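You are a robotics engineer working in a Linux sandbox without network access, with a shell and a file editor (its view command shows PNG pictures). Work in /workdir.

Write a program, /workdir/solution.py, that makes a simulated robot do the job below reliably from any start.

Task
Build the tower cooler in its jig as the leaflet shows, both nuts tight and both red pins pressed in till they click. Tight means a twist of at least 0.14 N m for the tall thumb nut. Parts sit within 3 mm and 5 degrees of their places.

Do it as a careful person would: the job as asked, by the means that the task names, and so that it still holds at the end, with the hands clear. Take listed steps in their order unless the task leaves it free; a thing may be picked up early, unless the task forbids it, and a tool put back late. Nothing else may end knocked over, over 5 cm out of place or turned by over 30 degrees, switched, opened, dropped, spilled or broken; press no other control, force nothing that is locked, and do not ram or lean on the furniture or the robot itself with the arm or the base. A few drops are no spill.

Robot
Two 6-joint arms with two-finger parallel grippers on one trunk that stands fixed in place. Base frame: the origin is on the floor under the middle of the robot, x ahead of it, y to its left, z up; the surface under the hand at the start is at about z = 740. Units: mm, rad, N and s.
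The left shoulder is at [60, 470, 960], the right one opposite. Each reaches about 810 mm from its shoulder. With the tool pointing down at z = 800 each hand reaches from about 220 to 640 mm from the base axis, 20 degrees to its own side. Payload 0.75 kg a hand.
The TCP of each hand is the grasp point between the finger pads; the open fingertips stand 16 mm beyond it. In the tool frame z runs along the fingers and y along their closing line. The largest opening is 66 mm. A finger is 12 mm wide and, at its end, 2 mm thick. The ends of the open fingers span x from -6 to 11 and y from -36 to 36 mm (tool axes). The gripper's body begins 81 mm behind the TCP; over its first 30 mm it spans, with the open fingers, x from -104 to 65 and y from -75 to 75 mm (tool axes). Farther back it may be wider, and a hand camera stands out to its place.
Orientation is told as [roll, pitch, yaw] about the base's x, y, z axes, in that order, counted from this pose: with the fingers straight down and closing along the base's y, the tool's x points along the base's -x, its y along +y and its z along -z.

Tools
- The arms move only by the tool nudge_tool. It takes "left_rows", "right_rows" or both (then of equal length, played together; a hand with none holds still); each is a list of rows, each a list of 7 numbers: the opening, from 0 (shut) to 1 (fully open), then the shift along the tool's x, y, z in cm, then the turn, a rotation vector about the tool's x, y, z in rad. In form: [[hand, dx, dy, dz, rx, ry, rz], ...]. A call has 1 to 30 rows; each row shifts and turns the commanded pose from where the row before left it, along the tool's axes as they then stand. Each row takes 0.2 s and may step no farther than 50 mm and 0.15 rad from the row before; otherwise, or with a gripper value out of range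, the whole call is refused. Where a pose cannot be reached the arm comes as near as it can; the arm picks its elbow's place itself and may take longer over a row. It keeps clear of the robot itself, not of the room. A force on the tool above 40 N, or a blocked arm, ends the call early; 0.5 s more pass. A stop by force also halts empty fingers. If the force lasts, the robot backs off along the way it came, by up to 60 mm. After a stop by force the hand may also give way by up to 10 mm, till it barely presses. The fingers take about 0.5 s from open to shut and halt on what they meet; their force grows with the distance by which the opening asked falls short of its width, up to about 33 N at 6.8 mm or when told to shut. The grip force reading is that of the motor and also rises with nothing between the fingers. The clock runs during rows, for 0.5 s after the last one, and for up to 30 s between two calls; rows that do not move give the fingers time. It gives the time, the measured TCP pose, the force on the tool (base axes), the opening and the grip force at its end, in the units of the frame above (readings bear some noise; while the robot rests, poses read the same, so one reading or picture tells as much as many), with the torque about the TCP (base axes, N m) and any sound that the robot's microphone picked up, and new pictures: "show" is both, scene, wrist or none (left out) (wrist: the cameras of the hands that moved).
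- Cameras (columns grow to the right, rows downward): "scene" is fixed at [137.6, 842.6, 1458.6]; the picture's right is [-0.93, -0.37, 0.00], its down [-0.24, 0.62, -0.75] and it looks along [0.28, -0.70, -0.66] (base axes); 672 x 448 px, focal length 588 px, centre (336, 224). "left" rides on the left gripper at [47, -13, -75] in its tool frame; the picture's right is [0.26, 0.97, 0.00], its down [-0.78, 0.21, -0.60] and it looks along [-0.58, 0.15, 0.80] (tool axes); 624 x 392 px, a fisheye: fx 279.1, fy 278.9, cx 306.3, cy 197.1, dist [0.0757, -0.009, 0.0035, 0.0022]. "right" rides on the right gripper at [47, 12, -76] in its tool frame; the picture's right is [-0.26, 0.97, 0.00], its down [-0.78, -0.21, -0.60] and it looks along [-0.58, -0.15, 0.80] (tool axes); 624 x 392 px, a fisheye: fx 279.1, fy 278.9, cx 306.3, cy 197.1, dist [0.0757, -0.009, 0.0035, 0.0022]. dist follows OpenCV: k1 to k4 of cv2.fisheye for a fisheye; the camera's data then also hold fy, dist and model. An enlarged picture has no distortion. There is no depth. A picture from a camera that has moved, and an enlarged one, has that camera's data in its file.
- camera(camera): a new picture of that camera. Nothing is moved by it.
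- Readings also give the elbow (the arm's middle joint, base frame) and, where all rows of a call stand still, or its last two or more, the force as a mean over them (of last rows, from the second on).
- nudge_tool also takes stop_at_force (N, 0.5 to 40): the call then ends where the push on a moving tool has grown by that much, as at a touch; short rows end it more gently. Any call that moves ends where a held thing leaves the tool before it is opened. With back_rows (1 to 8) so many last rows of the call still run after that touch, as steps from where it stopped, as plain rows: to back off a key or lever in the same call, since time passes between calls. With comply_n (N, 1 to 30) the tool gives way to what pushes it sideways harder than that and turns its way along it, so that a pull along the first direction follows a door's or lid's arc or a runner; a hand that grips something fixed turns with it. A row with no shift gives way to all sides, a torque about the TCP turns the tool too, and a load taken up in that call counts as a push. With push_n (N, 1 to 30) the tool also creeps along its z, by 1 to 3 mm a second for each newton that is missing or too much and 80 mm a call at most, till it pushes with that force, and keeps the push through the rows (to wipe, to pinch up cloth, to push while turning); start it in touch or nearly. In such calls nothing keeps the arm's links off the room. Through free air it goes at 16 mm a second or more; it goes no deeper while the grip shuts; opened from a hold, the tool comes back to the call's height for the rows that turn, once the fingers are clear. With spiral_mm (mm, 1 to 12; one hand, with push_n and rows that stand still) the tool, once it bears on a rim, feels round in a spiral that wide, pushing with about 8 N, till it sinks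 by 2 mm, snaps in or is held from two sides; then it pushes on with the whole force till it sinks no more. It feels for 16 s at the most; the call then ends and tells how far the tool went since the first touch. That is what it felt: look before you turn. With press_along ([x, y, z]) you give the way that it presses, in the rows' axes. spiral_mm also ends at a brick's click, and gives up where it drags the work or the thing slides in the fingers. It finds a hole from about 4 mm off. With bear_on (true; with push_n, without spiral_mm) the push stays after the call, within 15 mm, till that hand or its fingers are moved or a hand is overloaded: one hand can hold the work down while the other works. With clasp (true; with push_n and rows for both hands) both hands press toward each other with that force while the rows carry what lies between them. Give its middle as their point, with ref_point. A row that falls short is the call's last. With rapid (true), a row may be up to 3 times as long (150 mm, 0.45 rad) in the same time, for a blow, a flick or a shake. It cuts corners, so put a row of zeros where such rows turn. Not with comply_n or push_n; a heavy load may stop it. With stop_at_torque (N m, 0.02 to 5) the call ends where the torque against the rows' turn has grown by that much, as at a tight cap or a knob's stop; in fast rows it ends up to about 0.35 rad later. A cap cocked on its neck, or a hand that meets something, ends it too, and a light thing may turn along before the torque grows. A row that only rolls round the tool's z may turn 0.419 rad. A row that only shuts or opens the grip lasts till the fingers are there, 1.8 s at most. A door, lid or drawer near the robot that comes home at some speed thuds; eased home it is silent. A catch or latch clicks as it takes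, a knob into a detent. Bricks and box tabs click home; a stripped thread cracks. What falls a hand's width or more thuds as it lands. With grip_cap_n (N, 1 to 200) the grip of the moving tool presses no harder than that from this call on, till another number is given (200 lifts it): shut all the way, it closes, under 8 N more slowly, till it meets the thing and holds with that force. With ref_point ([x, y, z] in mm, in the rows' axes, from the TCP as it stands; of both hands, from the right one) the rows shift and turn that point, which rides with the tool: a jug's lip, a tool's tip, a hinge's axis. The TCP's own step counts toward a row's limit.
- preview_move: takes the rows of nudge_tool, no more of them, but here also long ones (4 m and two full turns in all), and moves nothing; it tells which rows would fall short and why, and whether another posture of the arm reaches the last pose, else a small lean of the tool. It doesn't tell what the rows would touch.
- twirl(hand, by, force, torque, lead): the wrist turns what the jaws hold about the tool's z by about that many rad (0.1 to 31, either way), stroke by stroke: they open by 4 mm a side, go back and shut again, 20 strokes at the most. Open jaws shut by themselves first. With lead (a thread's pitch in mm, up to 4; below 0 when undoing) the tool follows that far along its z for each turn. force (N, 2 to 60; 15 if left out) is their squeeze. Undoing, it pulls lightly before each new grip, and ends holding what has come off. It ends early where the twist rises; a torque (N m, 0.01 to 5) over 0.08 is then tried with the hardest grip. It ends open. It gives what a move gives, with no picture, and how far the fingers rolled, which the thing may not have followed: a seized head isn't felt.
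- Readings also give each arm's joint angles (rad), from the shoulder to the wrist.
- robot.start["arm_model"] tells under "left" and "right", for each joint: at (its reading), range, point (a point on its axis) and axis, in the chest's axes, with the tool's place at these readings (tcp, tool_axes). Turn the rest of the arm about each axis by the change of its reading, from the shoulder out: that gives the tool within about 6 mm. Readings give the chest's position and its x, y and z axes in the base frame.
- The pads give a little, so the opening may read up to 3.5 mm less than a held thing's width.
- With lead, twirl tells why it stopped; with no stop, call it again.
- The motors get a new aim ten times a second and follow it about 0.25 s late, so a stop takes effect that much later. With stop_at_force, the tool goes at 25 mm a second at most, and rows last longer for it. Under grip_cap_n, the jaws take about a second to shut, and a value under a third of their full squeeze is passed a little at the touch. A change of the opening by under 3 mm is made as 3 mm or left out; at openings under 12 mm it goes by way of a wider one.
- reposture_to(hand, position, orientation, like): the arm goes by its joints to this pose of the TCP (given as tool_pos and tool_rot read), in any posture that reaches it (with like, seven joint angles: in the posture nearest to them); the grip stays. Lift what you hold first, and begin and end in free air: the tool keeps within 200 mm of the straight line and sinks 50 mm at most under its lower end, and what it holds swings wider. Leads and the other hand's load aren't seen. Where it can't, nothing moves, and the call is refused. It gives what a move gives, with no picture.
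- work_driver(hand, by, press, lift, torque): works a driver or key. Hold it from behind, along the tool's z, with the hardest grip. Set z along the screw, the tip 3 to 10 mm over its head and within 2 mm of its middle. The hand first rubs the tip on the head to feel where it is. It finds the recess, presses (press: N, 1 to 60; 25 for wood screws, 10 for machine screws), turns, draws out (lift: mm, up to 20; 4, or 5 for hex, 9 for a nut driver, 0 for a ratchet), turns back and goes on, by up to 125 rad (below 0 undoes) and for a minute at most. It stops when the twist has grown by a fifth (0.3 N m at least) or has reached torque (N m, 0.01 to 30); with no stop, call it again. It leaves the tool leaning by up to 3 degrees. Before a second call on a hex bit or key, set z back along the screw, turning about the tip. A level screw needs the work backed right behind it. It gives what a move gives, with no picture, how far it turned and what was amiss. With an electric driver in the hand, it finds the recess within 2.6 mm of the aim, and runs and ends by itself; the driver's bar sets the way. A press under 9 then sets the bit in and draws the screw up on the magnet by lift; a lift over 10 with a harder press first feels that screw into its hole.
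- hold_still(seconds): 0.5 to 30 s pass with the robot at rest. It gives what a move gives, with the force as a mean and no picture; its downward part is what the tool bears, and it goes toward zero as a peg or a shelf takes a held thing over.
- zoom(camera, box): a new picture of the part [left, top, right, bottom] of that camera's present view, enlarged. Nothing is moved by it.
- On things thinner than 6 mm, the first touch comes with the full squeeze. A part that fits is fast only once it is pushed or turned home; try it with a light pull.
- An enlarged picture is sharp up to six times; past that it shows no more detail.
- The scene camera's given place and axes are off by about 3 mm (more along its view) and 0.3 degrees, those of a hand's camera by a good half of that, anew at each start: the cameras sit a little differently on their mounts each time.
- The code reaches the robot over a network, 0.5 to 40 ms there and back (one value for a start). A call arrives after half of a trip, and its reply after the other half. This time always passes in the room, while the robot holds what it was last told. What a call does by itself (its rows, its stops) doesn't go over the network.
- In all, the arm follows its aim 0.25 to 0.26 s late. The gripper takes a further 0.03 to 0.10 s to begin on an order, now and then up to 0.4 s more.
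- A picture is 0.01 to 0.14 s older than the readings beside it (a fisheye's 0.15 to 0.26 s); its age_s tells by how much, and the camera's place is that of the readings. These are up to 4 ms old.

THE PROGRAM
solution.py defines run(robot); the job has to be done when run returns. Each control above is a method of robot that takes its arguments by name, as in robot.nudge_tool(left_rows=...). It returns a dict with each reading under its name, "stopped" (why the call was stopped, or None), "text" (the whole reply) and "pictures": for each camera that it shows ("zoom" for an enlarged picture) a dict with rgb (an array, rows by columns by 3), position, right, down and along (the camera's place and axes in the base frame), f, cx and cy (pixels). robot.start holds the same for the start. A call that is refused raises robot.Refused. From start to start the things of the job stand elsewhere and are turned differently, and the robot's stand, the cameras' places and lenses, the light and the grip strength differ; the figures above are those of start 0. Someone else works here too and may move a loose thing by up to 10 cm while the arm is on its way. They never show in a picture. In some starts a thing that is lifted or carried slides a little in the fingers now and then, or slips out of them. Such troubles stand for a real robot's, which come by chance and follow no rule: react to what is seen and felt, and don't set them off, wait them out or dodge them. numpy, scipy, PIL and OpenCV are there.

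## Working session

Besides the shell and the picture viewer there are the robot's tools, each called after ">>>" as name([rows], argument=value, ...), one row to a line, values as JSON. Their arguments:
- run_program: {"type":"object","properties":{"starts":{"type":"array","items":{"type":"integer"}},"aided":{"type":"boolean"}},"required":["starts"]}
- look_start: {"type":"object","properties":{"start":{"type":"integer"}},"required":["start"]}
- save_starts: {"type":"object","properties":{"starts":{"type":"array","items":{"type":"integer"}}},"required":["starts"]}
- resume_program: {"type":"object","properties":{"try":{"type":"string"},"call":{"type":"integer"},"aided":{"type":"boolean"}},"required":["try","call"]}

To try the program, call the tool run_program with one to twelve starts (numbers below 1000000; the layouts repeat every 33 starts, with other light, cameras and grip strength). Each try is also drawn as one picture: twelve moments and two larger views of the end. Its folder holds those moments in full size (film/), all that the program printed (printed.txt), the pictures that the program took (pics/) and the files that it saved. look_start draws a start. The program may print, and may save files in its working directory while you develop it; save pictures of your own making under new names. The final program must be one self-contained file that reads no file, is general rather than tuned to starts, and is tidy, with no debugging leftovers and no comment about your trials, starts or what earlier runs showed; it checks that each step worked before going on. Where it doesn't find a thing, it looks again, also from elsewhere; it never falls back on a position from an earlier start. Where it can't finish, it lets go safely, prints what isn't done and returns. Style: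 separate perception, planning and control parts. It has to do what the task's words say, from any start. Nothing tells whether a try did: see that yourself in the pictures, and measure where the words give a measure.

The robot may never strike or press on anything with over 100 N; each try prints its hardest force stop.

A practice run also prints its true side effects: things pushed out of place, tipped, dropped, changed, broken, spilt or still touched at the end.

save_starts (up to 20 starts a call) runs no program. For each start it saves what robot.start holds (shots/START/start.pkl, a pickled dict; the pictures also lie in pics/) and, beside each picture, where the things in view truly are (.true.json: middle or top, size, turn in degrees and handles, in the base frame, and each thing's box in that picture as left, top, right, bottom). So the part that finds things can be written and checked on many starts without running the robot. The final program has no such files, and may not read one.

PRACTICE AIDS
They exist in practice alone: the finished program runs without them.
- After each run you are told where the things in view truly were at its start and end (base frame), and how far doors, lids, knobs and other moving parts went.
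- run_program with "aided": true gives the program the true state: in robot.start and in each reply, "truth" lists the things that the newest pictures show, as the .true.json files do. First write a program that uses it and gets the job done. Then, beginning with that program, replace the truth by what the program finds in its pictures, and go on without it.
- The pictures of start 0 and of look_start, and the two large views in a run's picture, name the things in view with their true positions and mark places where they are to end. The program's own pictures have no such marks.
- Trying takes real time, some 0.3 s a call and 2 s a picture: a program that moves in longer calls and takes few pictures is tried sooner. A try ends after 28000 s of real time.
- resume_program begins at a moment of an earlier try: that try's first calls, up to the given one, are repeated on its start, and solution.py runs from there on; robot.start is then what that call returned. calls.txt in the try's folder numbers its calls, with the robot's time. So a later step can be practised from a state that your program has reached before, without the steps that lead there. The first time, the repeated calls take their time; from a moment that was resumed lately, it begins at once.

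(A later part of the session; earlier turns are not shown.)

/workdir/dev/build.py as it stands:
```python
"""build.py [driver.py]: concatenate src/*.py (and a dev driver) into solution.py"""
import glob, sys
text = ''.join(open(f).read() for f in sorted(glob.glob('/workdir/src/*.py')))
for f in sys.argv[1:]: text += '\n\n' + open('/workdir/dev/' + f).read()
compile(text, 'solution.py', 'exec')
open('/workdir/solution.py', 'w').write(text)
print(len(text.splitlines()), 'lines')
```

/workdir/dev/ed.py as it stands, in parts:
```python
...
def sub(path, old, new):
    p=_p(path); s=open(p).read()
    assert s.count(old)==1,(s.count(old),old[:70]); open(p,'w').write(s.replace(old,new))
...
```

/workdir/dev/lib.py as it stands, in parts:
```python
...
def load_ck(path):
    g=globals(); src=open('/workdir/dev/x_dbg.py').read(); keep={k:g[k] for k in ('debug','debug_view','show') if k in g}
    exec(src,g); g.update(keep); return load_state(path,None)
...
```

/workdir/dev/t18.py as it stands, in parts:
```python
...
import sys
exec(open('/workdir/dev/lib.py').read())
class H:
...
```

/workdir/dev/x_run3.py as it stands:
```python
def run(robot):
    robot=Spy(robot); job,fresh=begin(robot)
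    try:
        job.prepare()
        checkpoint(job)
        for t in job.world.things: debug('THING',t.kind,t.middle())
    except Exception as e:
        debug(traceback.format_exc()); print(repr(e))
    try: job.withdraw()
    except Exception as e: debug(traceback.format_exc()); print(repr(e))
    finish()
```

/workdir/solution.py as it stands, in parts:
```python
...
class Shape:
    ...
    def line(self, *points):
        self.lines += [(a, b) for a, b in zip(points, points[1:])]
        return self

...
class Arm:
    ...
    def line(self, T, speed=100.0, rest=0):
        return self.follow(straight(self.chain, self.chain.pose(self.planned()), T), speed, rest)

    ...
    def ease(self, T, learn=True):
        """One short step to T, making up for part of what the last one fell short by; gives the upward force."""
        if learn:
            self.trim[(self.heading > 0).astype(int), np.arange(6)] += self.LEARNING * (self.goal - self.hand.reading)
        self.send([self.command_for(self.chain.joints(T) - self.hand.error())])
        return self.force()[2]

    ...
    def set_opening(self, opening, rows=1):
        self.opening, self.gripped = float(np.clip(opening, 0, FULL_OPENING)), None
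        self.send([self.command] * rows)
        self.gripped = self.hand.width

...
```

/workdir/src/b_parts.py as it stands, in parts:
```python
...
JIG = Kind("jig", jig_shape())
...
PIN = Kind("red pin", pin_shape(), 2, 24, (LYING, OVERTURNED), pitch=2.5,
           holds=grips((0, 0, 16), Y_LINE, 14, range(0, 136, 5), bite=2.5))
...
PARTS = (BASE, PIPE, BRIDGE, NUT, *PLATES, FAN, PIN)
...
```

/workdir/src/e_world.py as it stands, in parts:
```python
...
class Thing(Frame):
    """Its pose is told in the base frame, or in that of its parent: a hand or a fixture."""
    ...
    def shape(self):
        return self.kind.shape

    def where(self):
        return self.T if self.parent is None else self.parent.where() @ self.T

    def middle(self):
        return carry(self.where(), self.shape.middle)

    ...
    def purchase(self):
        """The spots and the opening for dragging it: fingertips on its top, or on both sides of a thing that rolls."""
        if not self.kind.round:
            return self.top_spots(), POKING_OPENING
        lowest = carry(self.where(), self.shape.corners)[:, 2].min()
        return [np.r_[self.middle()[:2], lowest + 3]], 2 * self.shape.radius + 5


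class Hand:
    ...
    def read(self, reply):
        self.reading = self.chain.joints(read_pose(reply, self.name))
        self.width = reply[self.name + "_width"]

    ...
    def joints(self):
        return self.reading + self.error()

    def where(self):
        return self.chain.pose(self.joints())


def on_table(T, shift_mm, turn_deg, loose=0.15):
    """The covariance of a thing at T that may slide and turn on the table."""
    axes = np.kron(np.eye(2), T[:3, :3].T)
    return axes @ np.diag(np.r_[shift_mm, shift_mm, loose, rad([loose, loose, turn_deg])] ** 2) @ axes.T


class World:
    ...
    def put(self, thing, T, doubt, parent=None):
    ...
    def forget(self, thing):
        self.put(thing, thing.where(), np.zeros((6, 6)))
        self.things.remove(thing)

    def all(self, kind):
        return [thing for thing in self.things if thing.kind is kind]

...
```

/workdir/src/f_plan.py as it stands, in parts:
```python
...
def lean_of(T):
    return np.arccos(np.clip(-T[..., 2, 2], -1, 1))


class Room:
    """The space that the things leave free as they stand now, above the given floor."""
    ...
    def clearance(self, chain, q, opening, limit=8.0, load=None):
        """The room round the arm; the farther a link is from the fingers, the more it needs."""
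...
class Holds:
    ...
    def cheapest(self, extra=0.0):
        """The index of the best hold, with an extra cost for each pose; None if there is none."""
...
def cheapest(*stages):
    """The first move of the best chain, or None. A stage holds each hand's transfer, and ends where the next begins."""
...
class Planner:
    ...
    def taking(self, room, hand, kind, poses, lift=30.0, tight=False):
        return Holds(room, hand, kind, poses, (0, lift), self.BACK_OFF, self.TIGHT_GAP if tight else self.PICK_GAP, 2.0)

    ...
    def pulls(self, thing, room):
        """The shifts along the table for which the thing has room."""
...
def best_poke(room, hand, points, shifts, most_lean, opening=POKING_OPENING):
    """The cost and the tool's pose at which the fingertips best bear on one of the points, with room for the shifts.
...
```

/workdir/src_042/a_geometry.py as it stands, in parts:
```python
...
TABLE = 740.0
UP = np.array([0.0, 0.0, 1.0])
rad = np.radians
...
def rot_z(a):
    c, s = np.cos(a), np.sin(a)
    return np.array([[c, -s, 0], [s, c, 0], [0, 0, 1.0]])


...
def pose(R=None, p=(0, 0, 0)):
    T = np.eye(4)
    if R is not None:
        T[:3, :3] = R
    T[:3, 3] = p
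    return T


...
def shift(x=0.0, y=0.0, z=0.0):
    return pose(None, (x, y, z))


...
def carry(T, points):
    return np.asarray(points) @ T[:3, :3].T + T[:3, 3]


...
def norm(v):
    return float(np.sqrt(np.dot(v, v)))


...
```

```bash
cd /workdir; sed -n 335,390p src/f_plan.py; sed -n 460,490p src/f_plan.py; sed -n 128,166p src/i_handle.py
```

```text
        """Whether no hand could take the thing once these clouds stand in the jig, even with all other parts gone."""
        later = Room(self.world, [other for other in self.world.things if other.kind in PARTS], more=tower)
        return not any(self.taking(later, hand, thing.kind, [thing.where()]).cheapest() for hand in self.world.hands)

    def huddle(self, thing, shove):
        """The thing and, with `shove`, the loose parts that lie against it, which the fingers may push aside."""
        return [thing] + (neighbours(self.world, thing, 12) if shove else [])

    def pulls(self, thing, room):
        """The shifts along the table for which the thing has room."""
        W, middle = thing.where(), thing.middle()
        need = min(2.0, room.distance(thing.shape, W, 4, 20) - 1)
        margin = 45 if self.table.carries(middle, 50) else 14

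        def free(pull):
            roomy = room.distance(thing.shape, shift(*pull) @ W, 4, 20) > need
            return roomy and self.table.carries(middle + 1.2 * pull, margin)

        rays = [[rot_z(way)[:, 0] * length for length in range(10, 161, 10)] for way in rad(np.arange(0, 360, 15))]
        return np.reshape([pull for ray in rays for pull in list(itertools.takewhile(free, ray))[1:]], (-1, 3))

    def drag(self, thing, partway=False, shove=False):
        """For a thing that no grip reaches: a hand, its pose with the fingertips at the thing, and a level shift.

        Best is a shift to where the thing can be gripped. With `partway`, one toward the place that the hands
        reach well will do; with `shove`, one that pushes other parts aside."""
        world, room = self.world, Room(self.world, self.huddle(thing, shove))
        pulls, (spots, opening), options = self.pulls(thing, room), thing.purchase(), []
        for hand in world.hands if len(pulls) else ():
            if best_poke(room, hand, spots, (30 * UP, 0 * UP), 54, opening)[1] is None:
                continue
            gain = norm(thing.middle()[:2] - self.meeting_place(hand))
            gain -= np.linalg.norm((thing.middle() + pulls)[:, :2] - self.meeting_place(hand), axis=1)
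            options += [(60 - gain[index] / 10, hand, pulls[index]) for index in np.flatnonzero(gain * partway > 8)]
            for taker in world.hands:
                holds = self.taking(room, taker, thing.kind, [shift(*pull) @ thing.where() for pull in pulls])
                for hold in itertools.islice(iter(lambda: holds.cheapest(np.linalg.norm(pulls, axis=1) / 30), None), 3):
                    options.append((holds.cost[hold] + norm(pulls[hold[0]]) / 30, hand, pulls[hold[0]]))
                    holds.cost[np.linalg.norm(pulls - pulls[hold[0]], axis=1) < 25] = np.inf
        tried = []
        for _, hand, pull in sorted(options, key=lambda option: option[0]):
            if len(tried) < 30 and all(other is not hand or norm(pull - before) > 18 for other, before in tried):
                tried.append((hand, pull))
                way = np.linspace(0 * pull, pull, int(norm(pull) / 22) + 2)
                T = best_poke(room, hand, spots, (30 * UP, *way), 54, opening)[1]
                if T is not None:
                    return hand, T, pull
        return self.drag(thing, True, True) if partway and not shove else None

    @staticmethod
    def meeting_place(hand=None):
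        """A point that both hands reach well, or this one a little better."""
        return np.array([310.0, -40.0 * hand.chain.side if hand else 0.0])

    def moves(self, thing, seat, tower=(), shove=False):
        """The best direct move of the thing to its seat, and a function for the best first move of a relay.
            break
    debug("stroke", height, reach, need, best[0])
    return best[1:]


def best_poke(room, hand, points, shifts, most_lean, opening=POKING_OPENING):
    """The cost and the tool's pose at which the fingertips best bear on one of the points, with room for the shifts.

    Fingers that are opened wider stand level on both sides of the point."""
    leans, astride = np.r_[0:44:4, 44:60:2], opening > POKING_OPENING
    ways = itertools.product(rad(leans[leans <= most_lean]), rad(np.r_[0:360:15]), rad(np.r_[0:360:45]))
    turns = np.array([pose(rot_z(side) @ rot_y(lean) @ POINTING_DOWN @ rot_z(roll)) for lean, side, roll in ways])
    edges = np.c_[-np.tanh(turns[:, 2, :2] / 0.12) * (4.5, POKING_OPENING / 2 + 1), np.full(len(turns), FINGER_TIP)]
    turns[:, :3, 3] = -np.einsum("ijk,ik->ij", turns[:, :3, :3], edges)
    tools = np.concatenate([shift(*point) @ turns for point in points])
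    cost = 6 * lean_of(tools) ** 2 + 12 * tools[:, 2, 1] ** 2
    cost[astride & (np.abs(tools[:, 2, 1]) > 0.06)] = np.inf
    cost += np.max([hand.chain.strain(shift(*by) @ tools) for by in shifts], axis=0)
    ahead, height = (tools[:, axis, :3] @ HAND_CLOUD[::5].T + tools[:, axis, 3:] for axis in (0, 2))
    cost[((ahead < TRUNK_FRONT + 8) & (height < TRUNK_TOP + 8)).any(1)] = np.inf
    for index in np.argsort(cost)[:min(600, np.isfinite(cost).sum())]:
        postures = (hand.chain.joints(shift(*by) @ tools[index]) for by in shifts[::-1])
        if all(room.clearance(hand.chain, q, opening, 4) > (1.5 if astride else 3) for q in postures):
            return cost[index], tools[index]
    return np.inf, None
        rests = planner.resting_poses(room, thing, thing.middle())
        self.lay_down(arm, thing, rests, planner.leaving_poses(room, thing))

    def touch(self, hand, thing, T, opening=POKING_OPENING):
        """Bring the fingertips down till they touch; T is the tool's pose as the thing is thought to lie."""
        arm, on_thing = self.scout.call(hand), inv(thing.where()) @ T
        arm.opening = max(opening, 30.0)
        arm.travel(Room(self.world), arm.chain.joints(shift(z=30) @ T))
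        self.see_closely(arm, thing)
        T, arm.opening = pose(T[:3, :3], (thing.where() @ on_thing)[:3, 3]), opening
        free = np.median([arm.ease(shift(z=height) @ T, height < 14) for height in (20, 14, 9, 5)])
        for height in (2, -1, -4, -7):
            if arm.ease(shift(z=height) @ T, height > 0) > free + 2.5:
                break
        return arm, T

    def drag(self, thing, hand, T, pull):
        """Draw a thing that no grip reaches nearer: by its top or, if it would roll, pinched however it lies."""
        debug("DRAG", thing.kind, thing.middle(), hand.name, pull, np.degrees(lean_of(T)))
        opening = thing.purchase()[1]
        arm, T = self.touch(hand, thing, T, opening)
        T[2, 3] = hand.where()[2, 3]
        if thing.kind.round:
            arm.ease(shift(z=1.5) @ T, False)
            arm.set_opening(0)
            debug("pinched", hand.width, hand.where()[:3, 3] - T[:3, 3])
            arm.line(shift(*(pull + 3 * UP)) @ T, 40, rest=1)
            debug("pulled", hand.width, arm.force())
            arm.set_opening(opening)
        else:
            arm.wipe(T, pull, 14)
        debug("wiped", (hand.where() - T)[:3, 3], arm.force())
        self.world.put(thing, shift(*(hand.where() - T)[:2, 3]) @ thing.T, on_table(thing.T, 5, 10))
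        arm.reposture(hand.reading)
        arm.line(shift(z=35) @ hand.where(), 60)
        self.scout.find_again(thing)

    def poke(self, seat, pushes):
        """Push the seat's part down with the fingertips, harder each time, till it clicks."""
```

```bash
cd /workdir; cat > /tmp/d17.py <<'E'
exec(open('/workdir/dev/lib.py').read())
job=load_ck('/workdir/runs/041_start25/ck_00.pkl'); w=job.world; jig=w.all(JIG)[0]; P=job.planner
for t in list(w.things):
    if t.kind in PARTS and t.parent is None and (t.kind is PIN or t.middle()[0]>450): w.forget(t)
for t in w.things:
    if t.parent is None: t.T=shift(y=-48)@t.T
print('jig',jig.T[:3,3].round(),np.degrees(np.arctan2(jig.T[1,0],jig.T[0,0])).round())
x,y,yaw=671,-65,168
W=pose(rot_z(rad(yaw+180)),(x,y,TABLE))@PIN.rests[0]; W[:2,3]+=np.array((x,y))-carry(W,PIN.shape.middle)[:2]
th=w.put(Thing(PIN,W),W,on_table(W,2,2)); t=time.time()
room=Room(w,[th]); pulls=P.pulls(th,room); print(len(pulls), sorted({int(np.degrees(np.arctan2(p[1],p[0])).round()) for p in pulls}))
spots,opening=th.purchase()
for hand in w.hands:
    c,T=best_poke(room,hand,spots,(30*UP,0*UP),54,opening)
    print(hand.name,c,None if T is None else (np.degrees(lean_of(T)).round(),T.round(2)),time.time()-t)
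    if T is None: continue
    for way in range(90,271,15):
        res=[]
        for L in (10,20,40,60,90):
            p=rot_z(rad(way))[:,0]*L
            q=hand.chain.joints(shift(*p)@T)
            res.append(None if q is None else round(room.clearance(hand.chain,q,opening,4),1))
        print(way,res)
    for taker in w.hands:
        holds=P.taking(room,taker,th.kind,[shift(*pull)@th.where() for pull in pulls])
        for hold in itertools.islice(iter(lambda: holds.cheapest(np.linalg.norm(pulls,axis=1)/30),None),3):
            print(' take',taker.name,pulls[hold[0]].round(),holds.cost[hold].round(1)); holds.cost[np.linalg.norm(pulls-pulls[hold[0]],axis=1)<25]=np.inf
E
python3 dev/build.py x_dbg.py x_run3.py >/dev/null; timeout 200 python3 /tmp/d17.py; grep -n "DRAG" runs/043_start32/printed.txt | head
```

```text
jig [512. -51. 740.] -0.0
248 [-165, -150, -135, -120, -105, -90, -75, -60, -45, -30, -15, 0, 15, 30, 45, 60, 75, 90, 105, 120, 135, 150, 165, 180]
left inf None 0.0755915641784668
right 7.260818023884839 (np.float64(48.0), array([[ -0.58,  -0.5 ,   0.64, 663.31],
       [ -0.33,   0.87,   0.37, -69.44],
       [ -0.74,  -0.  ,  -0.67, 757.05],
       [  0.  ,   0.  ,   0.  ,   1.  ]])) 0.13210344314575195
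90 [4, 4, 1.5, 2.4, -2.9]
105 [4, 4, 4, 4, -11.3]
120 [4, 3.2, -4.7, -4.7, -11.2]
135 [4, 0.1, -8.8, -13.2, -3.7]
150 [4, -1.9, -11.7, -13.4, -9.5]
165 [4, 1.2, -11.2, -3.7, -6.9]
180 [4, 4, -4.6, -3.9, -6.0]
195 [4, 4, 2.8, -2.9, -9.7]
210 [4, 4, 2.6, 1.0, -4.9]
225 [4, 4, 3.3, -5.0, -12.6]
240 [4, 4, 4, -4.8, -11.9]
255 [4, 4, -0.4, -10.1, -6.1]
270 [4, 4, -4.2, -10.9, -2.5]
 take left [-106.  106.    0.] 1.4
 take left [-75. 130.   0.] 1.6
 take left [-60. 104.   0.] 3.0
 take right [-71. -71.   0.] 1.2
 take right [-61. -35.   0.] 2.5
 take right [-30. -52.   0.] 3.3
```

```bash
cd /workdir; cat > /tmp/e.py <<'E'
from ed import sub
sub('f_plan.py','''            if len(tried) < 30 and all(other is not hand or norm(pull - before) > 18 for other, before in tried):
''','''            apart = 0.4 * norm(pull) if cost > 40 else 18
            if len(tried) < 45 and all(other is not hand or norm(pull - before) > apart for other, before in tried):
''')
sub('f_plan.py','''        for _, hand, pull in sorted(options, key=lambda option: option[0]):''','''        for cost, hand, pull in sorted(options, key=lambda option: option[0]):''')
E
cd dev; PYTHONPATH=. python3 /tmp/e.py; cd ..; python3 dev/build.py x_dbg.py x_run3.py >/dev/null; (timeout 200 python3 /tmp/d15.py "[(671,-65),(643,-93)]" "[168]" &  timeout 200 python3 /tmp/d15.py "[(668,-58),(655,-10)]" "[168]"; wait); grep -n "drag" src/k_job.py src/j_*.py src/i_handle.py; sed -n 95,175p src/k_job.py
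```

```text
668 -58 168 shut True move None drag None 16s
671 -65 168 shut True move None drag ('right', np.float64(48.0), array([-20.,   0.,   0.])) 16s
655 -10 168 shut True move None drag None 1s
643 -93 168 shut True move ('right', 16.5, 14, np.float64(33.0), array([ 388., -108.])) drag None 2s
src/k_job.py:86:        """Carry the thing by the move or, without one, drag it or make room for that; gives whether there was a way."""
src/k_job.py:90:        plan = self.planner.drag(thing)
src/k_job.py:93:        plan = plan or self.planner.drag(thing, True)
src/k_job.py:95:            self.handler.drag(thing, *plan)
src/i_handle.py:144:    def drag(self, thing, hand, T, pull):
            self.handler.drag(thing, *plan)
        return plan is not None

    def make_way(self):
        """Move the parts that the growing tower would shut in to where they can be reached."""
        planner, jig, left = self.planner, self.tower.jig, []
        for index, seat in enumerate(self.to_do):
            tower = [carry(jig.T @ other.home, other.kind.shape.cloud) for other in self.to_do[:index]]
            for _ in range(10 * (self.to_do[index - 1].kind is not seat.kind)):
                near = [thing for thing in self.loose(seat.kind)
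                        if thing not in left and norm(thing.middle() - jig.middle()) < 260]
                thing = next((thing for thing in near if planner.shut_in(thing, tower)), None)
                if thing is None:
                    break
                debug("RESCUE", thing.kind, thing.middle())
                move = planner.moves(thing, seat, tower)[1]() or planner.moves(thing, seat, tower, True)[1]()
                if not self.bring_nearer(thing, move):
                    left.append(thing)

    def fetch(self, seat):
        """Get a part for the seat into a grip in which it can be seated."""
        for _ in range(12):
            if not self.scout.seek(seat.kind, sum(other.kind is seat.kind for other in self.tower.parts) + 1):
                raise Stuck(f"no {seat.kind} was found")
            things = self.loose(seat.kind)
            thing, move, direct = self.planner.choose(things, seat)
            if move and direct:
                debug("MOVE", thing.kind, thing.middle(), move.hand.name, "direct", round(move.cost, 1), "lean", np.degrees(lean_of(thing.where() @ move.grip.T)).round(), np.degrees(lean_of(move.grip.T)).round())
                arm = self.scout.call(move.hand)
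                self.handler.pick(arm, thing, move.grip)
                return arm, thing
            if not any(self.bring_nearer(other, move) for other in ([thing] if move else things)):
                break
        raise Misplaced(things[0], "seems to be out of reach")

    def fit_part(self, seat):
        """Seat the part unless it is there, check it, and fasten it if it is a nut or a pin."""
        handler, tower, self.seat = self.handler, self.tower, seat
        if seat not in tower.parts:
            handler.seat_part(*self.fetch(seat), seat)
        sits = handler.inspect(seat, seat.travel)
        if not sits and not seat.travel and tower.in_line(seat):
            handler.poke(seat, (4, 7))
            sits = handler.inspect(seat)
        if not sits and not (seat.travel and tower.in_line(seat)):
            tower.parts.pop(seat)
            raise Mishap(f"the {seat.kind} does not sit in its place")
        if seat.travel:
            (screw_down if seat.kind is NUT else press_home)(handler, seat)
        tower.settle(seat)

    def take_step(self, seat):
        """Fit a part, after checking the loose ones that it will shut in, and after a mishap the last one too.

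        What is fastened or threaded on the pipes needs no second check."""
        if seat not in self.tower.parts:
            for other in (other for other in self.done if not other.travel and other.kind not in PACKS):
                if seat.covers(other) or self.trouble and other is self.done[-1]:
                    self.fit_part(other)
        self.fit_part(seat)

    def prepare(self):
        """Calibrate the hands, find all things, and move those that the tower would shut in."""
        self.persist(self.scout.survey, tries=4)
        self.tower = Tower(self.world)
        self.handler = Handler(self.scout, self.planner, self.tower)
        self.persist(self.make_way)

    def advance(self):
        """Take the next step."""
        for arm in self.arms:
            arm.clicks = 0
        self.persist(self.take_step, self.to_do[0])
        self.done.append(self.to_do.pop(0))

    def withdraw(self):
        """Put down what is still held, and take both hands away."""
        for arm, again in itertools.product(self.arms, range(3)):
            try:
                if again or self.to_do:
                    self.free(arm)
```

```bash
cd /workdir; grep -n "def ease" -A22 src/g_*.py | cut -d- -f3- | head -40; grep -n "def line" -A16 src/g_*.py | cut -d- -f3-; cat > /tmp/e.py <<'E'
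from ed import sub
sub('f_plan.py','''                way = np.linspace(0 * pull, pull, int(norm(pull) / 22) + 2)
''','''                way = np.linspace(0 * pull, pull, int(norm(pull) / 22) + 2)
                way = [way[0], *(way + 30 * UP), pull + 2 * UP] if thing.kind.round else way
''')
E
cd dev; PYTHONPATH=. python3 /tmp/e.py; cd ..; python3 dev/build.py x_dbg.py x_run3.py >/dev/null; (timeout 200 python3 /tmp/d15.py "[(671,-65),(660,-40)]" "[168]" &  timeout 200 python3 /tmp/d15.py "[(668,-58),(675,-70)]" "[168]"; wait)
```

```text
124:    def ease(self, T, learn=True):


 self.hand.reading)
 self.hand.error())])
 T[:3, 3], self.force()[2])










 self.hand.error()






114:    def line(self, T, speed=100.0, rest=0):












 self.hand.reading)
 self.hand.error())])
 T[:3, 3], self.force()[2])

671 -65 168 shut True move None drag ('right', np.float64(48.0), array([-20.,   0.,   0.])) 12s
660 -40 168 shut True move None drag None 1s
668 -58 168 shut True move None drag None 18s
675 -70 168 shut True move None drag ('right', np.float64(48.0), array([-29.,   8.,   0.])) 8s
```

```bash
cd /workdir; (timeout 200 python3 /tmp/d15.py "[(651,-65),(657,-75)]" "[210,190]" &  timeout 200 python3 /tmp/d15.py "[(646,-62),(671,-65)]" "[210]"; wait); grep -i "pin" runs/043_start32/*.txt | cut -c1-200 | head -20
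```

```text
646 -62 210 shut True move ('right', 11.5, 14, np.float64(40.0), array([ 388., -108.])) drag None 1s
651 -65 210 shut True move ('right', 12.2, 14, np.float64(45.0), array([335., -96.])) drag None 3s
671 -65 210 shut True move None drag ('right', np.float64(48.0), array([-19.,  -5.,   0.])) 3s
651 -65 190 shut True move None drag ('right', np.float64(40.0), array([-35., -35.,   0.])) 4s
657 -75 210 shut True move ('right', 12.6, 14, np.float64(45.0), array([335., -96.])) drag None 2s
657 -75 190 shut True move ('right', 18.7, 14, np.float64(42.0), array([ 388., -108.])) drag None 2s
runs/043_start32/printed.txt:the red pin lies otherwise than it seemed; trying again
runs/043_start32/printed.txt:the pin has clicked
runs/043_start32/printed.txt:the red pin seems to be out of reach; trying again
runs/043_start32/printed.txt:the red pin seems to be out of reach; trying again
runs/043_start32/printed.txt:the red pin seems to be out of reach; trying again
runs/043_start32/printed.txt:the red pin seems to be out of reach; trying again
runs/043_start32/printed.txt:the red pin seems to be out of reach; trying again
runs/043_start32/printed.txt:the red pin seems to be out of reach; trying again
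runs/043_start32/printed.txt:the red pin seems to be out of reach; trying again
runs/043_start32/printed.txt:the red pin seems to be out of reach; trying again
runs/043_start32/printed.txt:the red pin seems to be out of reach; trying again
runs/043_start32/printed.txt:the red pin seems to be out of reach; trying again
runs/043_start32/printed.txt:Giving up: the red pin seems to be out of reach
runs/043_start32/printed.txt:Not done: red pin
```

```bash
cd /workdir; cat > /tmp/e.py <<'E'
from ed import sub
sub('f_plan.py','''                way = [way[0], *(way + 30 * UP), pull + 2 * UP] if thing.kind.round else way
''','')
E
cd dev; PYTHONPATH=. python3 /tmp/e.py; cd ..; python3 dev/build.py x_dbg.py x_run3.py; cat src/x_run3.py dev/x_run3.py 2>/dev/null
```

```text
3336 lines
def run(robot):
    robot=Spy(robot); job,fresh=begin(robot)
    try:
        job.prepare()
        checkpoint(job)
        for t in job.world.things: debug('THING',t.kind,t.middle())
    except Exception as e:
        debug(traceback.format_exc()); print(repr(e))
    try: job.withdraw()
    except Exception as e: debug(traceback.format_exc()); print(repr(e))
    finish()
```

>>> run_program(starts=[32,65,98,131], aided=true)

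```text
start 32: the program ran to its end; ended at 223 s after 114 calls; force stops 0; side effects: none; picture: runs/044_start32/film.png
truly, at the start (base frame, mm): grooved base middle [401.0, -142.0, 755.0], turned 18.0 degrees; u-shaped heat pipe middle [543.0, -250.0, 799.0], turned -90.0 degrees; u-shaped heat pipe middle [581.0, -250.0, 799.0], turned -90.0 degrees; u-shaped heat pipe middle [617.0, -250.0, 799.0], turned -90.0 degrees; clamp bridge middle [427.0, -503.0, 758.0], turned -6.0 degrees; copper fin pack middle [695.0, 240.0, 744.0], turned 111.0 degrees; copper fin pack middle [352.0, 73.0, 744.0], turned 37.0 degrees; aluminium fin pack middle [325.0, 381.0, 744.0], turned -169.0 degrees; aluminium fin pack middle [421.0, 180.0, 744.0], turned -163.0 degrees; aluminium fin pack middle [439.0, 298.0, 744.0], turned 99.0 degrees; aluminium fin pack middle [601.0, 341.0, 744.0], turned -72.0 degrees; aluminium fin pack middle [557.0, 117.0, 744.0], turned 42.0 degrees; top cover middle [538.0, 243.0, 748.0], turned -176.0 degrees; clip-on fan middle [499.0, -545.0, 781.0], turned 177.0 degrees; clip-on fan middle [691.0, -519.0, 781.0], turned -42.0 degrees; tall thumb nut middle [299.0, -313.0, 751.0], turned 63.0 degrees
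truly, at the end (base frame, mm): grooved base middle [401.0, -142.0, 755.0], turned 18.0 degrees; u-shaped heat pipe middle [543.0, -250.0, 799.0], turned -90.0 degrees; u-shaped heat pipe middle [581.0, -250.0, 799.0], turned -90.0 degrees; u-shaped heat pipe middle [617.0, -250.0, 799.0], turned -90.0 degrees; clamp bridge middle [427.0, -503.0, 758.0], turned -6.0 degrees; copper fin pack middle [695.0, 240.0, 744.0], turned 111.0 degrees; copper fin pack middle [352.0, 73.0, 744.0], turned 37.0 degrees; aluminium fin pack middle [325.0, 381.0, 744.0], turned -169.0 degrees; aluminium fin pack middle [421.0, 180.0, 744.0], turned -163.0 degrees; aluminium fin pack middle [439.0, 298.0, 744.0], turned 99.0 degrees; aluminium fin pack middle [601.0, 341.0, 744.0], turned -72.0 degrees; aluminium fin pack middle [533.0, 139.0, 744.0], turned 42.0 degrees; top cover middle [538.0, 243.0, 748.0], turned -176.0 degrees; clip-on fan middle [499.0, -545.0, 781.0], turned 177.0 degrees; clip-on fan middle [691.0, -519.0, 781.0], turned -42.0 degrees; tall thumb nut middle [299.0, -313.0, 751.0], turned 63.0 degrees

start 65: the program ran to its end; ended at 168 s after 75 calls; force stops 0; side effects: none; picture: runs/044_start65/film.png
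truly, at the start (base frame, mm): grooved base middle [401.0, -142.0, 755.0], turned 18.0 degrees; u-shaped heat pipe middle [543.0, -250.0, 799.0], turned -90.0 degrees; u-shaped heat pipe middle [581.0, -250.0, 799.0], turned -90.0 degrees; u-shaped heat pipe middle [617.0, -250.0, 799.0], turned -90.0 degrees; clamp bridge middle [427.0, -503.0, 758.0], turned -6.0 degrees; copper fin pack middle [694.0, 240.0, 744.0], turned 111.0 degrees; copper fin pack middle [352.0, 73.0, 744.0], turned 37.0 degrees; aluminium fin pack middle [325.0, 381.0, 744.0], turned -169.0 degrees; aluminium fin pack middle [421.0, 180.0, 744.0], turned -163.0 degrees; aluminium fin pack middle [439.0, 298.0, 744.0], turned 99.0 degrees; aluminium fin pack middle [601.0, 341.0, 744.0], turned -72.0 degrees; aluminium fin pack middle [557.0, 117.0, 744.0], turned 42.0 degrees; top cover middle [537.0, 243.0, 748.0], turned -176.0 degrees; clip-on fan middle [499.0, -545.0, 781.0], turned 177.0 degrees; clip-on fan middle [691.0, -519.0, 781.0], turned -42.0 degrees; tall thumb nut middle [299.0, -313.0, 751.0], turned 63.0 degrees
truly, at the end (base frame, mm): grooved base middle [401.0, -142.0, 755.0], turned 18.0 degrees; u-shaped heat pipe middle [543.0, -250.0, 799.0], turned -90.0 degrees; u-shaped heat pipe middle [581.0, -250.0, 799.0], turned -90.0 degrees; u-shaped heat pipe middle [617.0, -250.0, 799.0], turned -90.0 degrees; clamp bridge middle [427.0, -503.0, 758.0], turned -6.0 degrees; copper fin pack middle [694.0, 240.0, 744.0], turned 111.0 degrees; copper fin pack middle [352.0, 73.0, 744.0], turned 37.0 degrees; aluminium fin pack middle [325.0, 381.0, 744.0], turned -169.0 degrees; aluminium fin pack middle [421.0, 180.0, 744.0], turned -163.0 degrees; aluminium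 fin pack middle [439.0, 298.0, 744.0], turned 99.0 degrees; aluminium fin pack middle [601.0, 341.0, 744.0], turned -72.0 degrees; aluminium fin pack middle [532.0, 139.0, 744.0], turned 42.0 degrees; top cover middle [537.0, 243.0, 748.0], turned -176.0 degrees; clip-on fan middle [499.0, -545.0, 781.0], turned 177.0 degrees; clip-on fan middle [691.0, -519.0, 781.0], turned -42.0 degrees; tall thumb nut middle [299.0, -313.0, 751.0], turned 63.0 degrees

start 98: the program ran to its end; ended at 154 s after 65 calls; force stops 0; side effects: none; picture: runs/044_start98/film.png
truly, at the start (base frame, mm): grooved base middle [401.0, -142.0, 755.0], turned 18.0 degrees; u-shaped heat pipe middle [543.0, -250.0, 799.0], turned -90.0 degrees; u-shaped heat pipe middle [581.0, -250.0, 799.0], turned -90.0 degrees; u-shaped heat pipe middle [617.0, -250.0, 799.0], turned -90.0 degrees; clamp bridge middle [427.0, -503.0, 758.0], turned -6.0 degrees; copper fin pack middle [695.0, 240.0, 744.0], turned 111.0 degrees; copper fin pack middle [352.0, 73.0, 744.0], turned 37.0 degrees; aluminium fin pack middle [325.0, 381.0, 744.0], turned -169.0 degrees; aluminium fin pack middle [421.0, 180.0, 744.0], turned -163.0 degrees; aluminium fin pack middle [439.0, 298.0, 744.0], turned 99.0 degrees; aluminium fin pack middle [601.0, 341.0, 744.0], turned -72.0 degrees; aluminium fin pack middle [557.0, 117.0, 744.0], turned 42.0 degrees; top cover middle [538.0, 243.0, 748.0], turned -176.0 degrees; clip-on fan middle [499.0, -545.0, 781.0], turned 177.0 degrees; clip-on fan middle [691.0, -519.0, 781.0], turned -42.0 degrees; tall thumb nut middle [299.0, -313.0, 751.0], turned 63.0 degrees
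truly, at the end (base frame, mm): grooved base middle [401.0, -142.0, 755.0], turned 18.0 degrees; u-shaped heat pipe middle [543.0, -250.0, 799.0], turned -90.0 degrees; u-shaped heat pipe middle [581.0, -250.0, 799.0], turned -90.0 degrees; u-shaped heat pipe middle [617.0, -250.0, 799.0], turned -90.0 degrees; clamp bridge middle [427.0, -503.0, 758.0], turned -6.0 degrees; copper fin pack middle [695.0, 240.0, 744.0], turned 111.0 degrees; copper fin pack middle [352.0, 73.0, 744.0], turned 37.0 degrees; aluminium fin pack middle [325.0, 381.0, 744.0], turned -169.0 degrees; aluminium fin pack middle [421.0, 180.0, 744.0], turned -163.0 degrees; aluminium fin pack middle [439.0, 298.0, 744.0], turned 99.0 degrees; aluminium fin pack middle [601.0, 341.0, 744.0], turned -72.0 degrees; aluminium fin pack middle [535.0, 137.0, 744.0], turned 38.0 degrees; top cover middle [538.0, 243.0, 748.0], turned -176.0 degrees; clip-on fan middle [499.0, -545.0, 781.0], turned 177.0 degrees; clip-on fan middle [691.0, -519.0, 781.0], turned -42.0 degrees; tall thumb nut middle [299.0, -313.0, 751.0], turned 63.0 degrees
the red pin is not where it was; trying again

start 131: the program ran to its end; ended at 219 s after 109 calls; force stops 0; side effects: none; picture: runs/044_start131/film.png
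truly, at the start (base frame, mm): grooved base middle [401.0, -142.0, 755.0], turned 18.0 degrees; u-shaped heat pipe middle [543.0, -250.0, 799.0], turned -90.0 degrees; u-shaped heat pipe middle [581.0, -250.0, 799.0], turned -90.0 degrees; u-shaped heat pipe middle [617.0, -250.0, 799.0], turned -90.0 degrees; clamp bridge middle [427.0, -503.0, 758.0], turned -6.0 degrees; copper fin pack middle [695.0, 240.0, 744.0], turned 111.0 degrees; copper fin pack middle [352.0, 73.0, 744.0], turned 37.0 degrees; aluminium fin pack middle [325.0, 381.0, 744.0], turned -169.0 degrees; aluminium fin pack middle [421.0, 180.0, 744.0], turned -163.0 degrees; aluminium fin pack middle [439.0, 298.0, 744.0], turned 99.0 degrees; aluminium fin pack middle [601.0, 341.0, 744.0], turned -72.0 degrees; aluminium fin pack middle [557.0, 117.0, 744.0], turned 42.0 degrees; top cover middle [538.0, 243.0, 748.0], turned -176.0 degrees; clip-on fan middle [499.0, -545.0, 781.0], turned 177.0 degrees; clip-on fan middle [691.0, -519.0, 781.0], turned -42.0 degrees; tall thumb nut middle [299.0, -313.0, 751.0], turned 63.0 degrees
truly, at the end (base frame, mm): grooved base middle [401.0, -142.0, 755.0], turned 18.0 degrees; u-shaped heat pipe middle [543.0, -250.0, 799.0], turned -90.0 degrees; u-shaped heat pipe middle [581.0, -250.0, 799.0], turned -90.0 degrees; u-shaped heat pipe middle [617.0, -250.0, 799.0], turned -90.0 degrees; clamp bridge middle [427.0, -503.0, 758.0], turned -6.0 degrees; copper fin pack middle [695.0, 240.0, 744.0], turned 111.0 degrees; copper fin pack middle [352.0, 73.0, 744.0], turned 37.0 degrees; aluminium fin pack middle [325.0, 381.0, 744.0], turned -169.0 degrees; aluminium fin pack middle [421.0, 180.0, 744.0], turned -163.0 degrees; aluminium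 fin pack middle [439.0, 298.0, 744.0], turned 99.0 degrees; aluminium fin pack middle [601.0, 341.0, 744.0], turned -72.0 degrees; aluminium fin pack middle [532.0, 138.0, 744.0], turned 42.0 degrees; top cover middle [538.0, 243.0, 748.0], turned -176.0 degrees; clip-on fan middle [499.0, -545.0, 781.0], turned 177.0 degrees; clip-on fan middle [691.0, -519.0, 781.0], turned -42.0 degrees; tall thumb nut middle [299.0, -313.0, 751.0], turned 63.0 degrees
```

```bash
cd /workdir; for s in 32 65 98 131; do echo == $s; grep -a "DRAG\|pinched\|pulled\|wiped\|RESCUE\|TROUBLE\|THING red\|RELAY\|MOVE" runs/044_start$s/log.txt | cut -c1-170; done
```

```text
== 32
[36 58] RESCUE aluminium pack [558.28 112.65 744.23]
[36 58] DRAG aluminium pack [558.28 112.65 744.23] left [-21.21  21.21   0.  ] 15.999999999999995
[46 89] wiped [-23.21  22.34  -0.02] [ 4.1 -4.2  1.2]
[54 102] RESCUE red pin [658.27 -67.88 747.05]
[54 102] DRAG red pin [658.27 -67.88 747.05] right [-30.   0.   0.] 44.0
[67 149] pinched 21.6 [ 0.6  -0.01  5.93]
[68 151] pulled 21.6 [ 6.8  4.7 -2.9]
[69 152] wiped [-29.82  -0.16   8.77] [ 6.6  4.  -3.1]
[73 159] RESCUE red pin [628.27 -65.58 747.05]
[73 159] DRAG red pin [628.27 -65.58 747.05] right [-15.   -25.98   0.  ] 36.0
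[83 180] pinched 21.6 [0.72 0.1  5.89]
[84 182] pulled 21.6 [ 6.6  4.9 -2.6]
[85 183] wiped [-14.84 -24.66   7.78] [-0.1  0.6 -1.8]
[89 189] RESCUE red pin [613.02 -89.34 747.05]
[89 189] MOVE red pin [613.02 -89.34 747.05] right relay 11.0 [395.   -56.35 747.05] lean 33.0 120.0
[111 218] THING red pin [ 441.17 -279.92  747.05]
[111 218] THING red pin [396.18 -43.05 747.05]
== 65
[36 59] RESCUE aluminium pack [558.67 113.52 744.23]
[36 59] DRAG aluminium pack [558.67 113.52 744.23] left [-21.21  21.21   0.  ] 15.999999999999995
[46 89] wiped [-23.54  22.89  -0.06] [ 5.2 -3.6 -0.5]
[54 103] RESCUE red pin [658.39 -66.26 747.05]
[54 103] DRAG red pin [658.39 -66.26 747.05] right [-30.   0.   0.] 44.0
[65 147] pinched 0.0 [-0.21  1.74  9.7 ]
[66 148] pulled 0.0 [ 6.3  3.6 -3. ]
[67 150] wiped [-28.51  -0.15  10.51] [ 6.6  3.3 -2.9]
[71 156] RESCUE red pin [672.97 -53.93 747.05]
[71 156] THING red pin [ 441.1  -280.38  747.05]
[71 156] THING red pin [672.97 -53.93 747.05]
== 98
[36 58] RESCUE aluminium pack [559.06 112.88 744.24]
[36 58] DRAG aluminium pack [559.06 112.88 744.24] left [-21.21  21.21   0.  ] 15.999999999999995
[47 88] wiped [-22.69  22.21   0.36] [ 4.5 -4.8  1.4]
[55 101] RESCUE red pin [658.74 -66.5  747.04]
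[55 101] DRAG red pin [658.74 -66.5  747.04] right [-30.   0.   0.] 44.0
[58 139] TROUBLE Misplaced('the red pin is not where it was') 
[62 148] RESCUE red pin [722.97 -28.21 747.05]
[62 148] THING red pin [ 443.6  -280.94  747.05]
[62 148] THING red pin [722.97 -28.21 747.05]
== 131
[36 58] RESCUE aluminium pack [557.94 115.66 744.23]
[36 58] DRAG aluminium pack [557.94 115.66 744.23] left [-21.21  21.21   0.  ] 15.999999999999995
[47 88] wiped [-24.89  22.13  -0.5 ] [ 4.8 -5.2  1.1]
[55 101] RESCUE red pin [658.6  -64.02 747.05]
[55 101] DRAG red pin [658.6  -64.02 747.05] right [-30.   0.   0.] 46.0
[66 145] pinched 11.6 [ 1.73  1.13 10.59]
[67 147] pulled 11.6 [ 5.8  4.2 -4.2]
[68 148] wiped [-26.55   1.4    9.94] [ 5.8  3.1 -3.6]
[72 155] RESCUE red pin [625.67 -60.47 747.05]
[72 155] DRAG red pin [625.67 -60.47 747.05] right [-10.   -17.32   0.  ] 40.00000000000001
[83 175] pinched 12.0 [ 2.01 -1.25  6.41]
[84 176] pulled 12.0 [6.5 4.8 0.3]
[85 177] wiped [ -7.86 -17.96   7.89] [ 6.5  4.2 -2.2]
[89 183] RESCUE red pin [616.37 -73.56 747.05]
[89 183] MOVE red pin [616.37 -73.56 747.05] right relay 12.9 [395.   -56.35 747.05] lean 30.0 90.0
[106 211] THING red pin [ 442.07 -278.66  747.05]
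[106 211] THING red pin [394.53 -44.42 747.05]
```

```bash
cd /workdir; sed -n 108,140p src/g_arm.py 2>/dev/null || ls src; grep -a -A16 "DRAG red" runs/044_start65/log.txt | cut -c1-150 | tail -14;  grep -a -B7 "pinched" runs/044_start32/log.txt | cut -c1-150
```

```text
        return self.send(commands + commands[-1:] * rest)

    def planned(self):
        """The true joint angles that the arm was last sent to."""
        return self.goal + self.hand.error()

    def line(self, T, speed=100.0, rest=0):
        return self.follow(straight(self.chain, self.chain.pose(self.planned()), T), speed, rest)

    def travel(self, room, q, rest=1):
        opening = self.hand.width if self.hand.load else max(self.opening, self.hand.width)
        return self.follow(route(room, self.hand, self.planned(), q, opening), 200.0, rest)

    def force(self):
        return np.array(self.reply[self.name + "_force"])

    def ease(self, T, learn=True):
        """One short step to T, making up for part of what the last one fell short by; gives the upward force."""
        if learn:
            self.trim[(self.heading > 0).astype(int), np.arange(6)] += self.LEARNING * (self.goal - self.hand.reading)
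        self.send([self.command_for(self.chain.joints(T) - self.hand.error())])
        debug("  eased", self.hand.where()[:3, 3] - T[:3, 3], self.force()[2])
        return self.force()[2]

    def give(self, T, force):
        """How far the joints give way when the tool at T pushes with this force (base axes)."""
        return self.chain.slopes(self.chain.joints(T))[:3].T @ (force @ T[:3, :3]) / 1000 / self.STIFFNESS

    def press(self, poses, forces):
        """Go through poses that the tool is about at, and push with these forces."""
        commands = []
        for T, force in zip(poses, forces):
            self.goal = self.turning_point = self.chain.joints(T) - self.hand.error()
[57 141] pick fit red pin 0.86 227 [ 0.   2.4  1.3 -1.2 -0.  -0. ]
[58 142]   eased [-2.01 -0.07 -2.68] 1.7
[59 142]   eased [-1.99 -0.04 -2.05] 2.8
[60 143]   eased [-1.37  0.37 -0.52] 2.1
[61 144]   eased [-0.59  0.52 -0.26] 1.9
[62 145]   eased [-0.46  0.69  0.82] 2.8
[63 145]   eased [1.05 1.04 3.93] 4.8
[64 146]   eased [0.22 1.62 5.91] -3.0
[65 147] pinched 0.0 [-0.21  1.74  9.7 ]
[66 148] pulled 0.0 [ 6.3  3.6 -3. ]
[67 150] wiped [-28.51  -0.15  10.51] [ 6.6  3.3 -2.9]
[71 156] blob [295. 256.] 344 red pin 0.78 0.78 [664. -47.]
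[71 156] look copper pack [-0.17  0.4   0.11] [0.11 0.13 0.1  0.08]
[71 156] look aluminium pack [-0.01 -0.05  0.04] [0.01 0.05 0.06 0.03 0.04 0.02]
[60 143]   eased [-2.52  0.08 -0.81] 2.1
[61 144]   eased [-0.03  1.16  3.17] 2.2
[62 145]   eased [-0.93  0.22 -2.33] 2.3
[63 145]   eased [0.09 0.35 0.34] 4.1
[64 146]   eased [1.67 1.5  3.15] 3.4
[65 147]   eased [1.97 1.47 6.03] 6.7
[66 148]   eased [ 0.87 -0.39  3.65] -4.4
[67 149] pinched 21.6 [ 0.6  -0.01  5.93]
--
[76 175]   eased [-1.16 -1.49 -0.56] 2.0
[77 176]   eased [-0.6  -1.55 -0.99] 1.5
[78 176]   eased [-0.12 -0.66 -1.07] 1.4
[79 177]   eased [0.93 0.01 0.05] 1.3
[80 178]   eased [2.02 0.17 2.11] 1.1
[81 179]   eased [2.12 0.4  2.93] 4.0
[82 179]   eased [0.79 0.22 3.48] -2.7
[83 180] pinched 21.6 [0.72 0.1  5.89]
```

```bash
cd /workdir; cat > /tmp/e.py <<'E'
from ed import sub
sub('i_handle.py','''            arm.ease(shift(z=1.5) @ T, False)
            arm.set_opening(0)
''','''            arm.set_opening(0)
''')
sub('i_handle.py','''            arm.line(shift(*(pull + 3 * UP)) @ T, 40, rest=1)''','''            arm.line(shift(*pull) @ T, 40, rest=1)''')
sub('f_plan.py','''        tried = []
        for cost, hand, pull in sorted(options, key=lambda option: option[0]):
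            apart = 0.4 * norm(pull) if cost > 40 else 18
''','''        tried = []
        for cost, hand, pull in sorted(options, key=lambda option: option[0]):
            apart = 18 if cost < 40 else 0.4 * norm(pull)
''')
E
cd dev; PYTHONPATH=. python3 /tmp/e.py; cd ..; grep -n "def set_opening" -A14 src/*.py | cut -c1-160; rm -f resume.txt; python3 dev/final.py && python3 dev/names.py; awk 'length>120' solution.py | head; grep -n "debug\|# dev" solution.py | head; rm -rf src_045; cp -r src src_045; cp solution.py /tmp/final_045.py; python3 -c "
import random; random.seed()
s=[]
while len(s)<10:
    n=random.randrange(1000,100000)
    if n%33 not in [k%33 for k in s]: s.append(n)
print(s,[k%33 for k in s])"
```

```text
src/g_arm.py:151:    def set_opening(self, opening, rows=1):
src/g_arm.py-152-        self.opening, self.gripped = float(np.clip(opening, 0, FULL_OPENING)), None
src/g_arm.py-153-        self.send([self.command] * rows)
src/g_arm.py-154-        self.gripped = self.hand.width
src/g_arm.py-155-
src/g_arm.py-156-    def poise(self, T):
src/g_arm.py-157-        """Tell each joint the middle of its friction at T, where rolling and gripping do not make it creep."""
src/g_arm.py-158-        self.goal = self.turning_point = self.chain.joints(T) - self.hand.error()
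src/g_arm.py-159-        self.trim[:] = 0
src/g_arm.py-160-        self.poised, self.drift = self.goal + self.band(self.goal).mean(0), np.zeros(6)
src/g_arm.py-161-
src/g_arm.py-162-    def centre(self, T):
src/g_arm.py-163-        """While poised, let the joints with little friction make up for part of the miss; gives that miss."""
src/g_arm.py-164-        now, light = self.hand.where(), [0, 2, 3, 4]
src/g_arm.py-165-        miss = carry(inv(now), carry(T, (0, 0, FINGER_TIP))) - (0, 0, FINGER_TIP)
3186 lines; longest 120
once: ['__repr__']
attr? ['append', 'min']
[7961, 93520, 37564, 47174, 8582, 15450, 13971, 14449, 4546, 70192] [8, 31, 10, 17, 2, 6, 12, 28, 25, 1]
```

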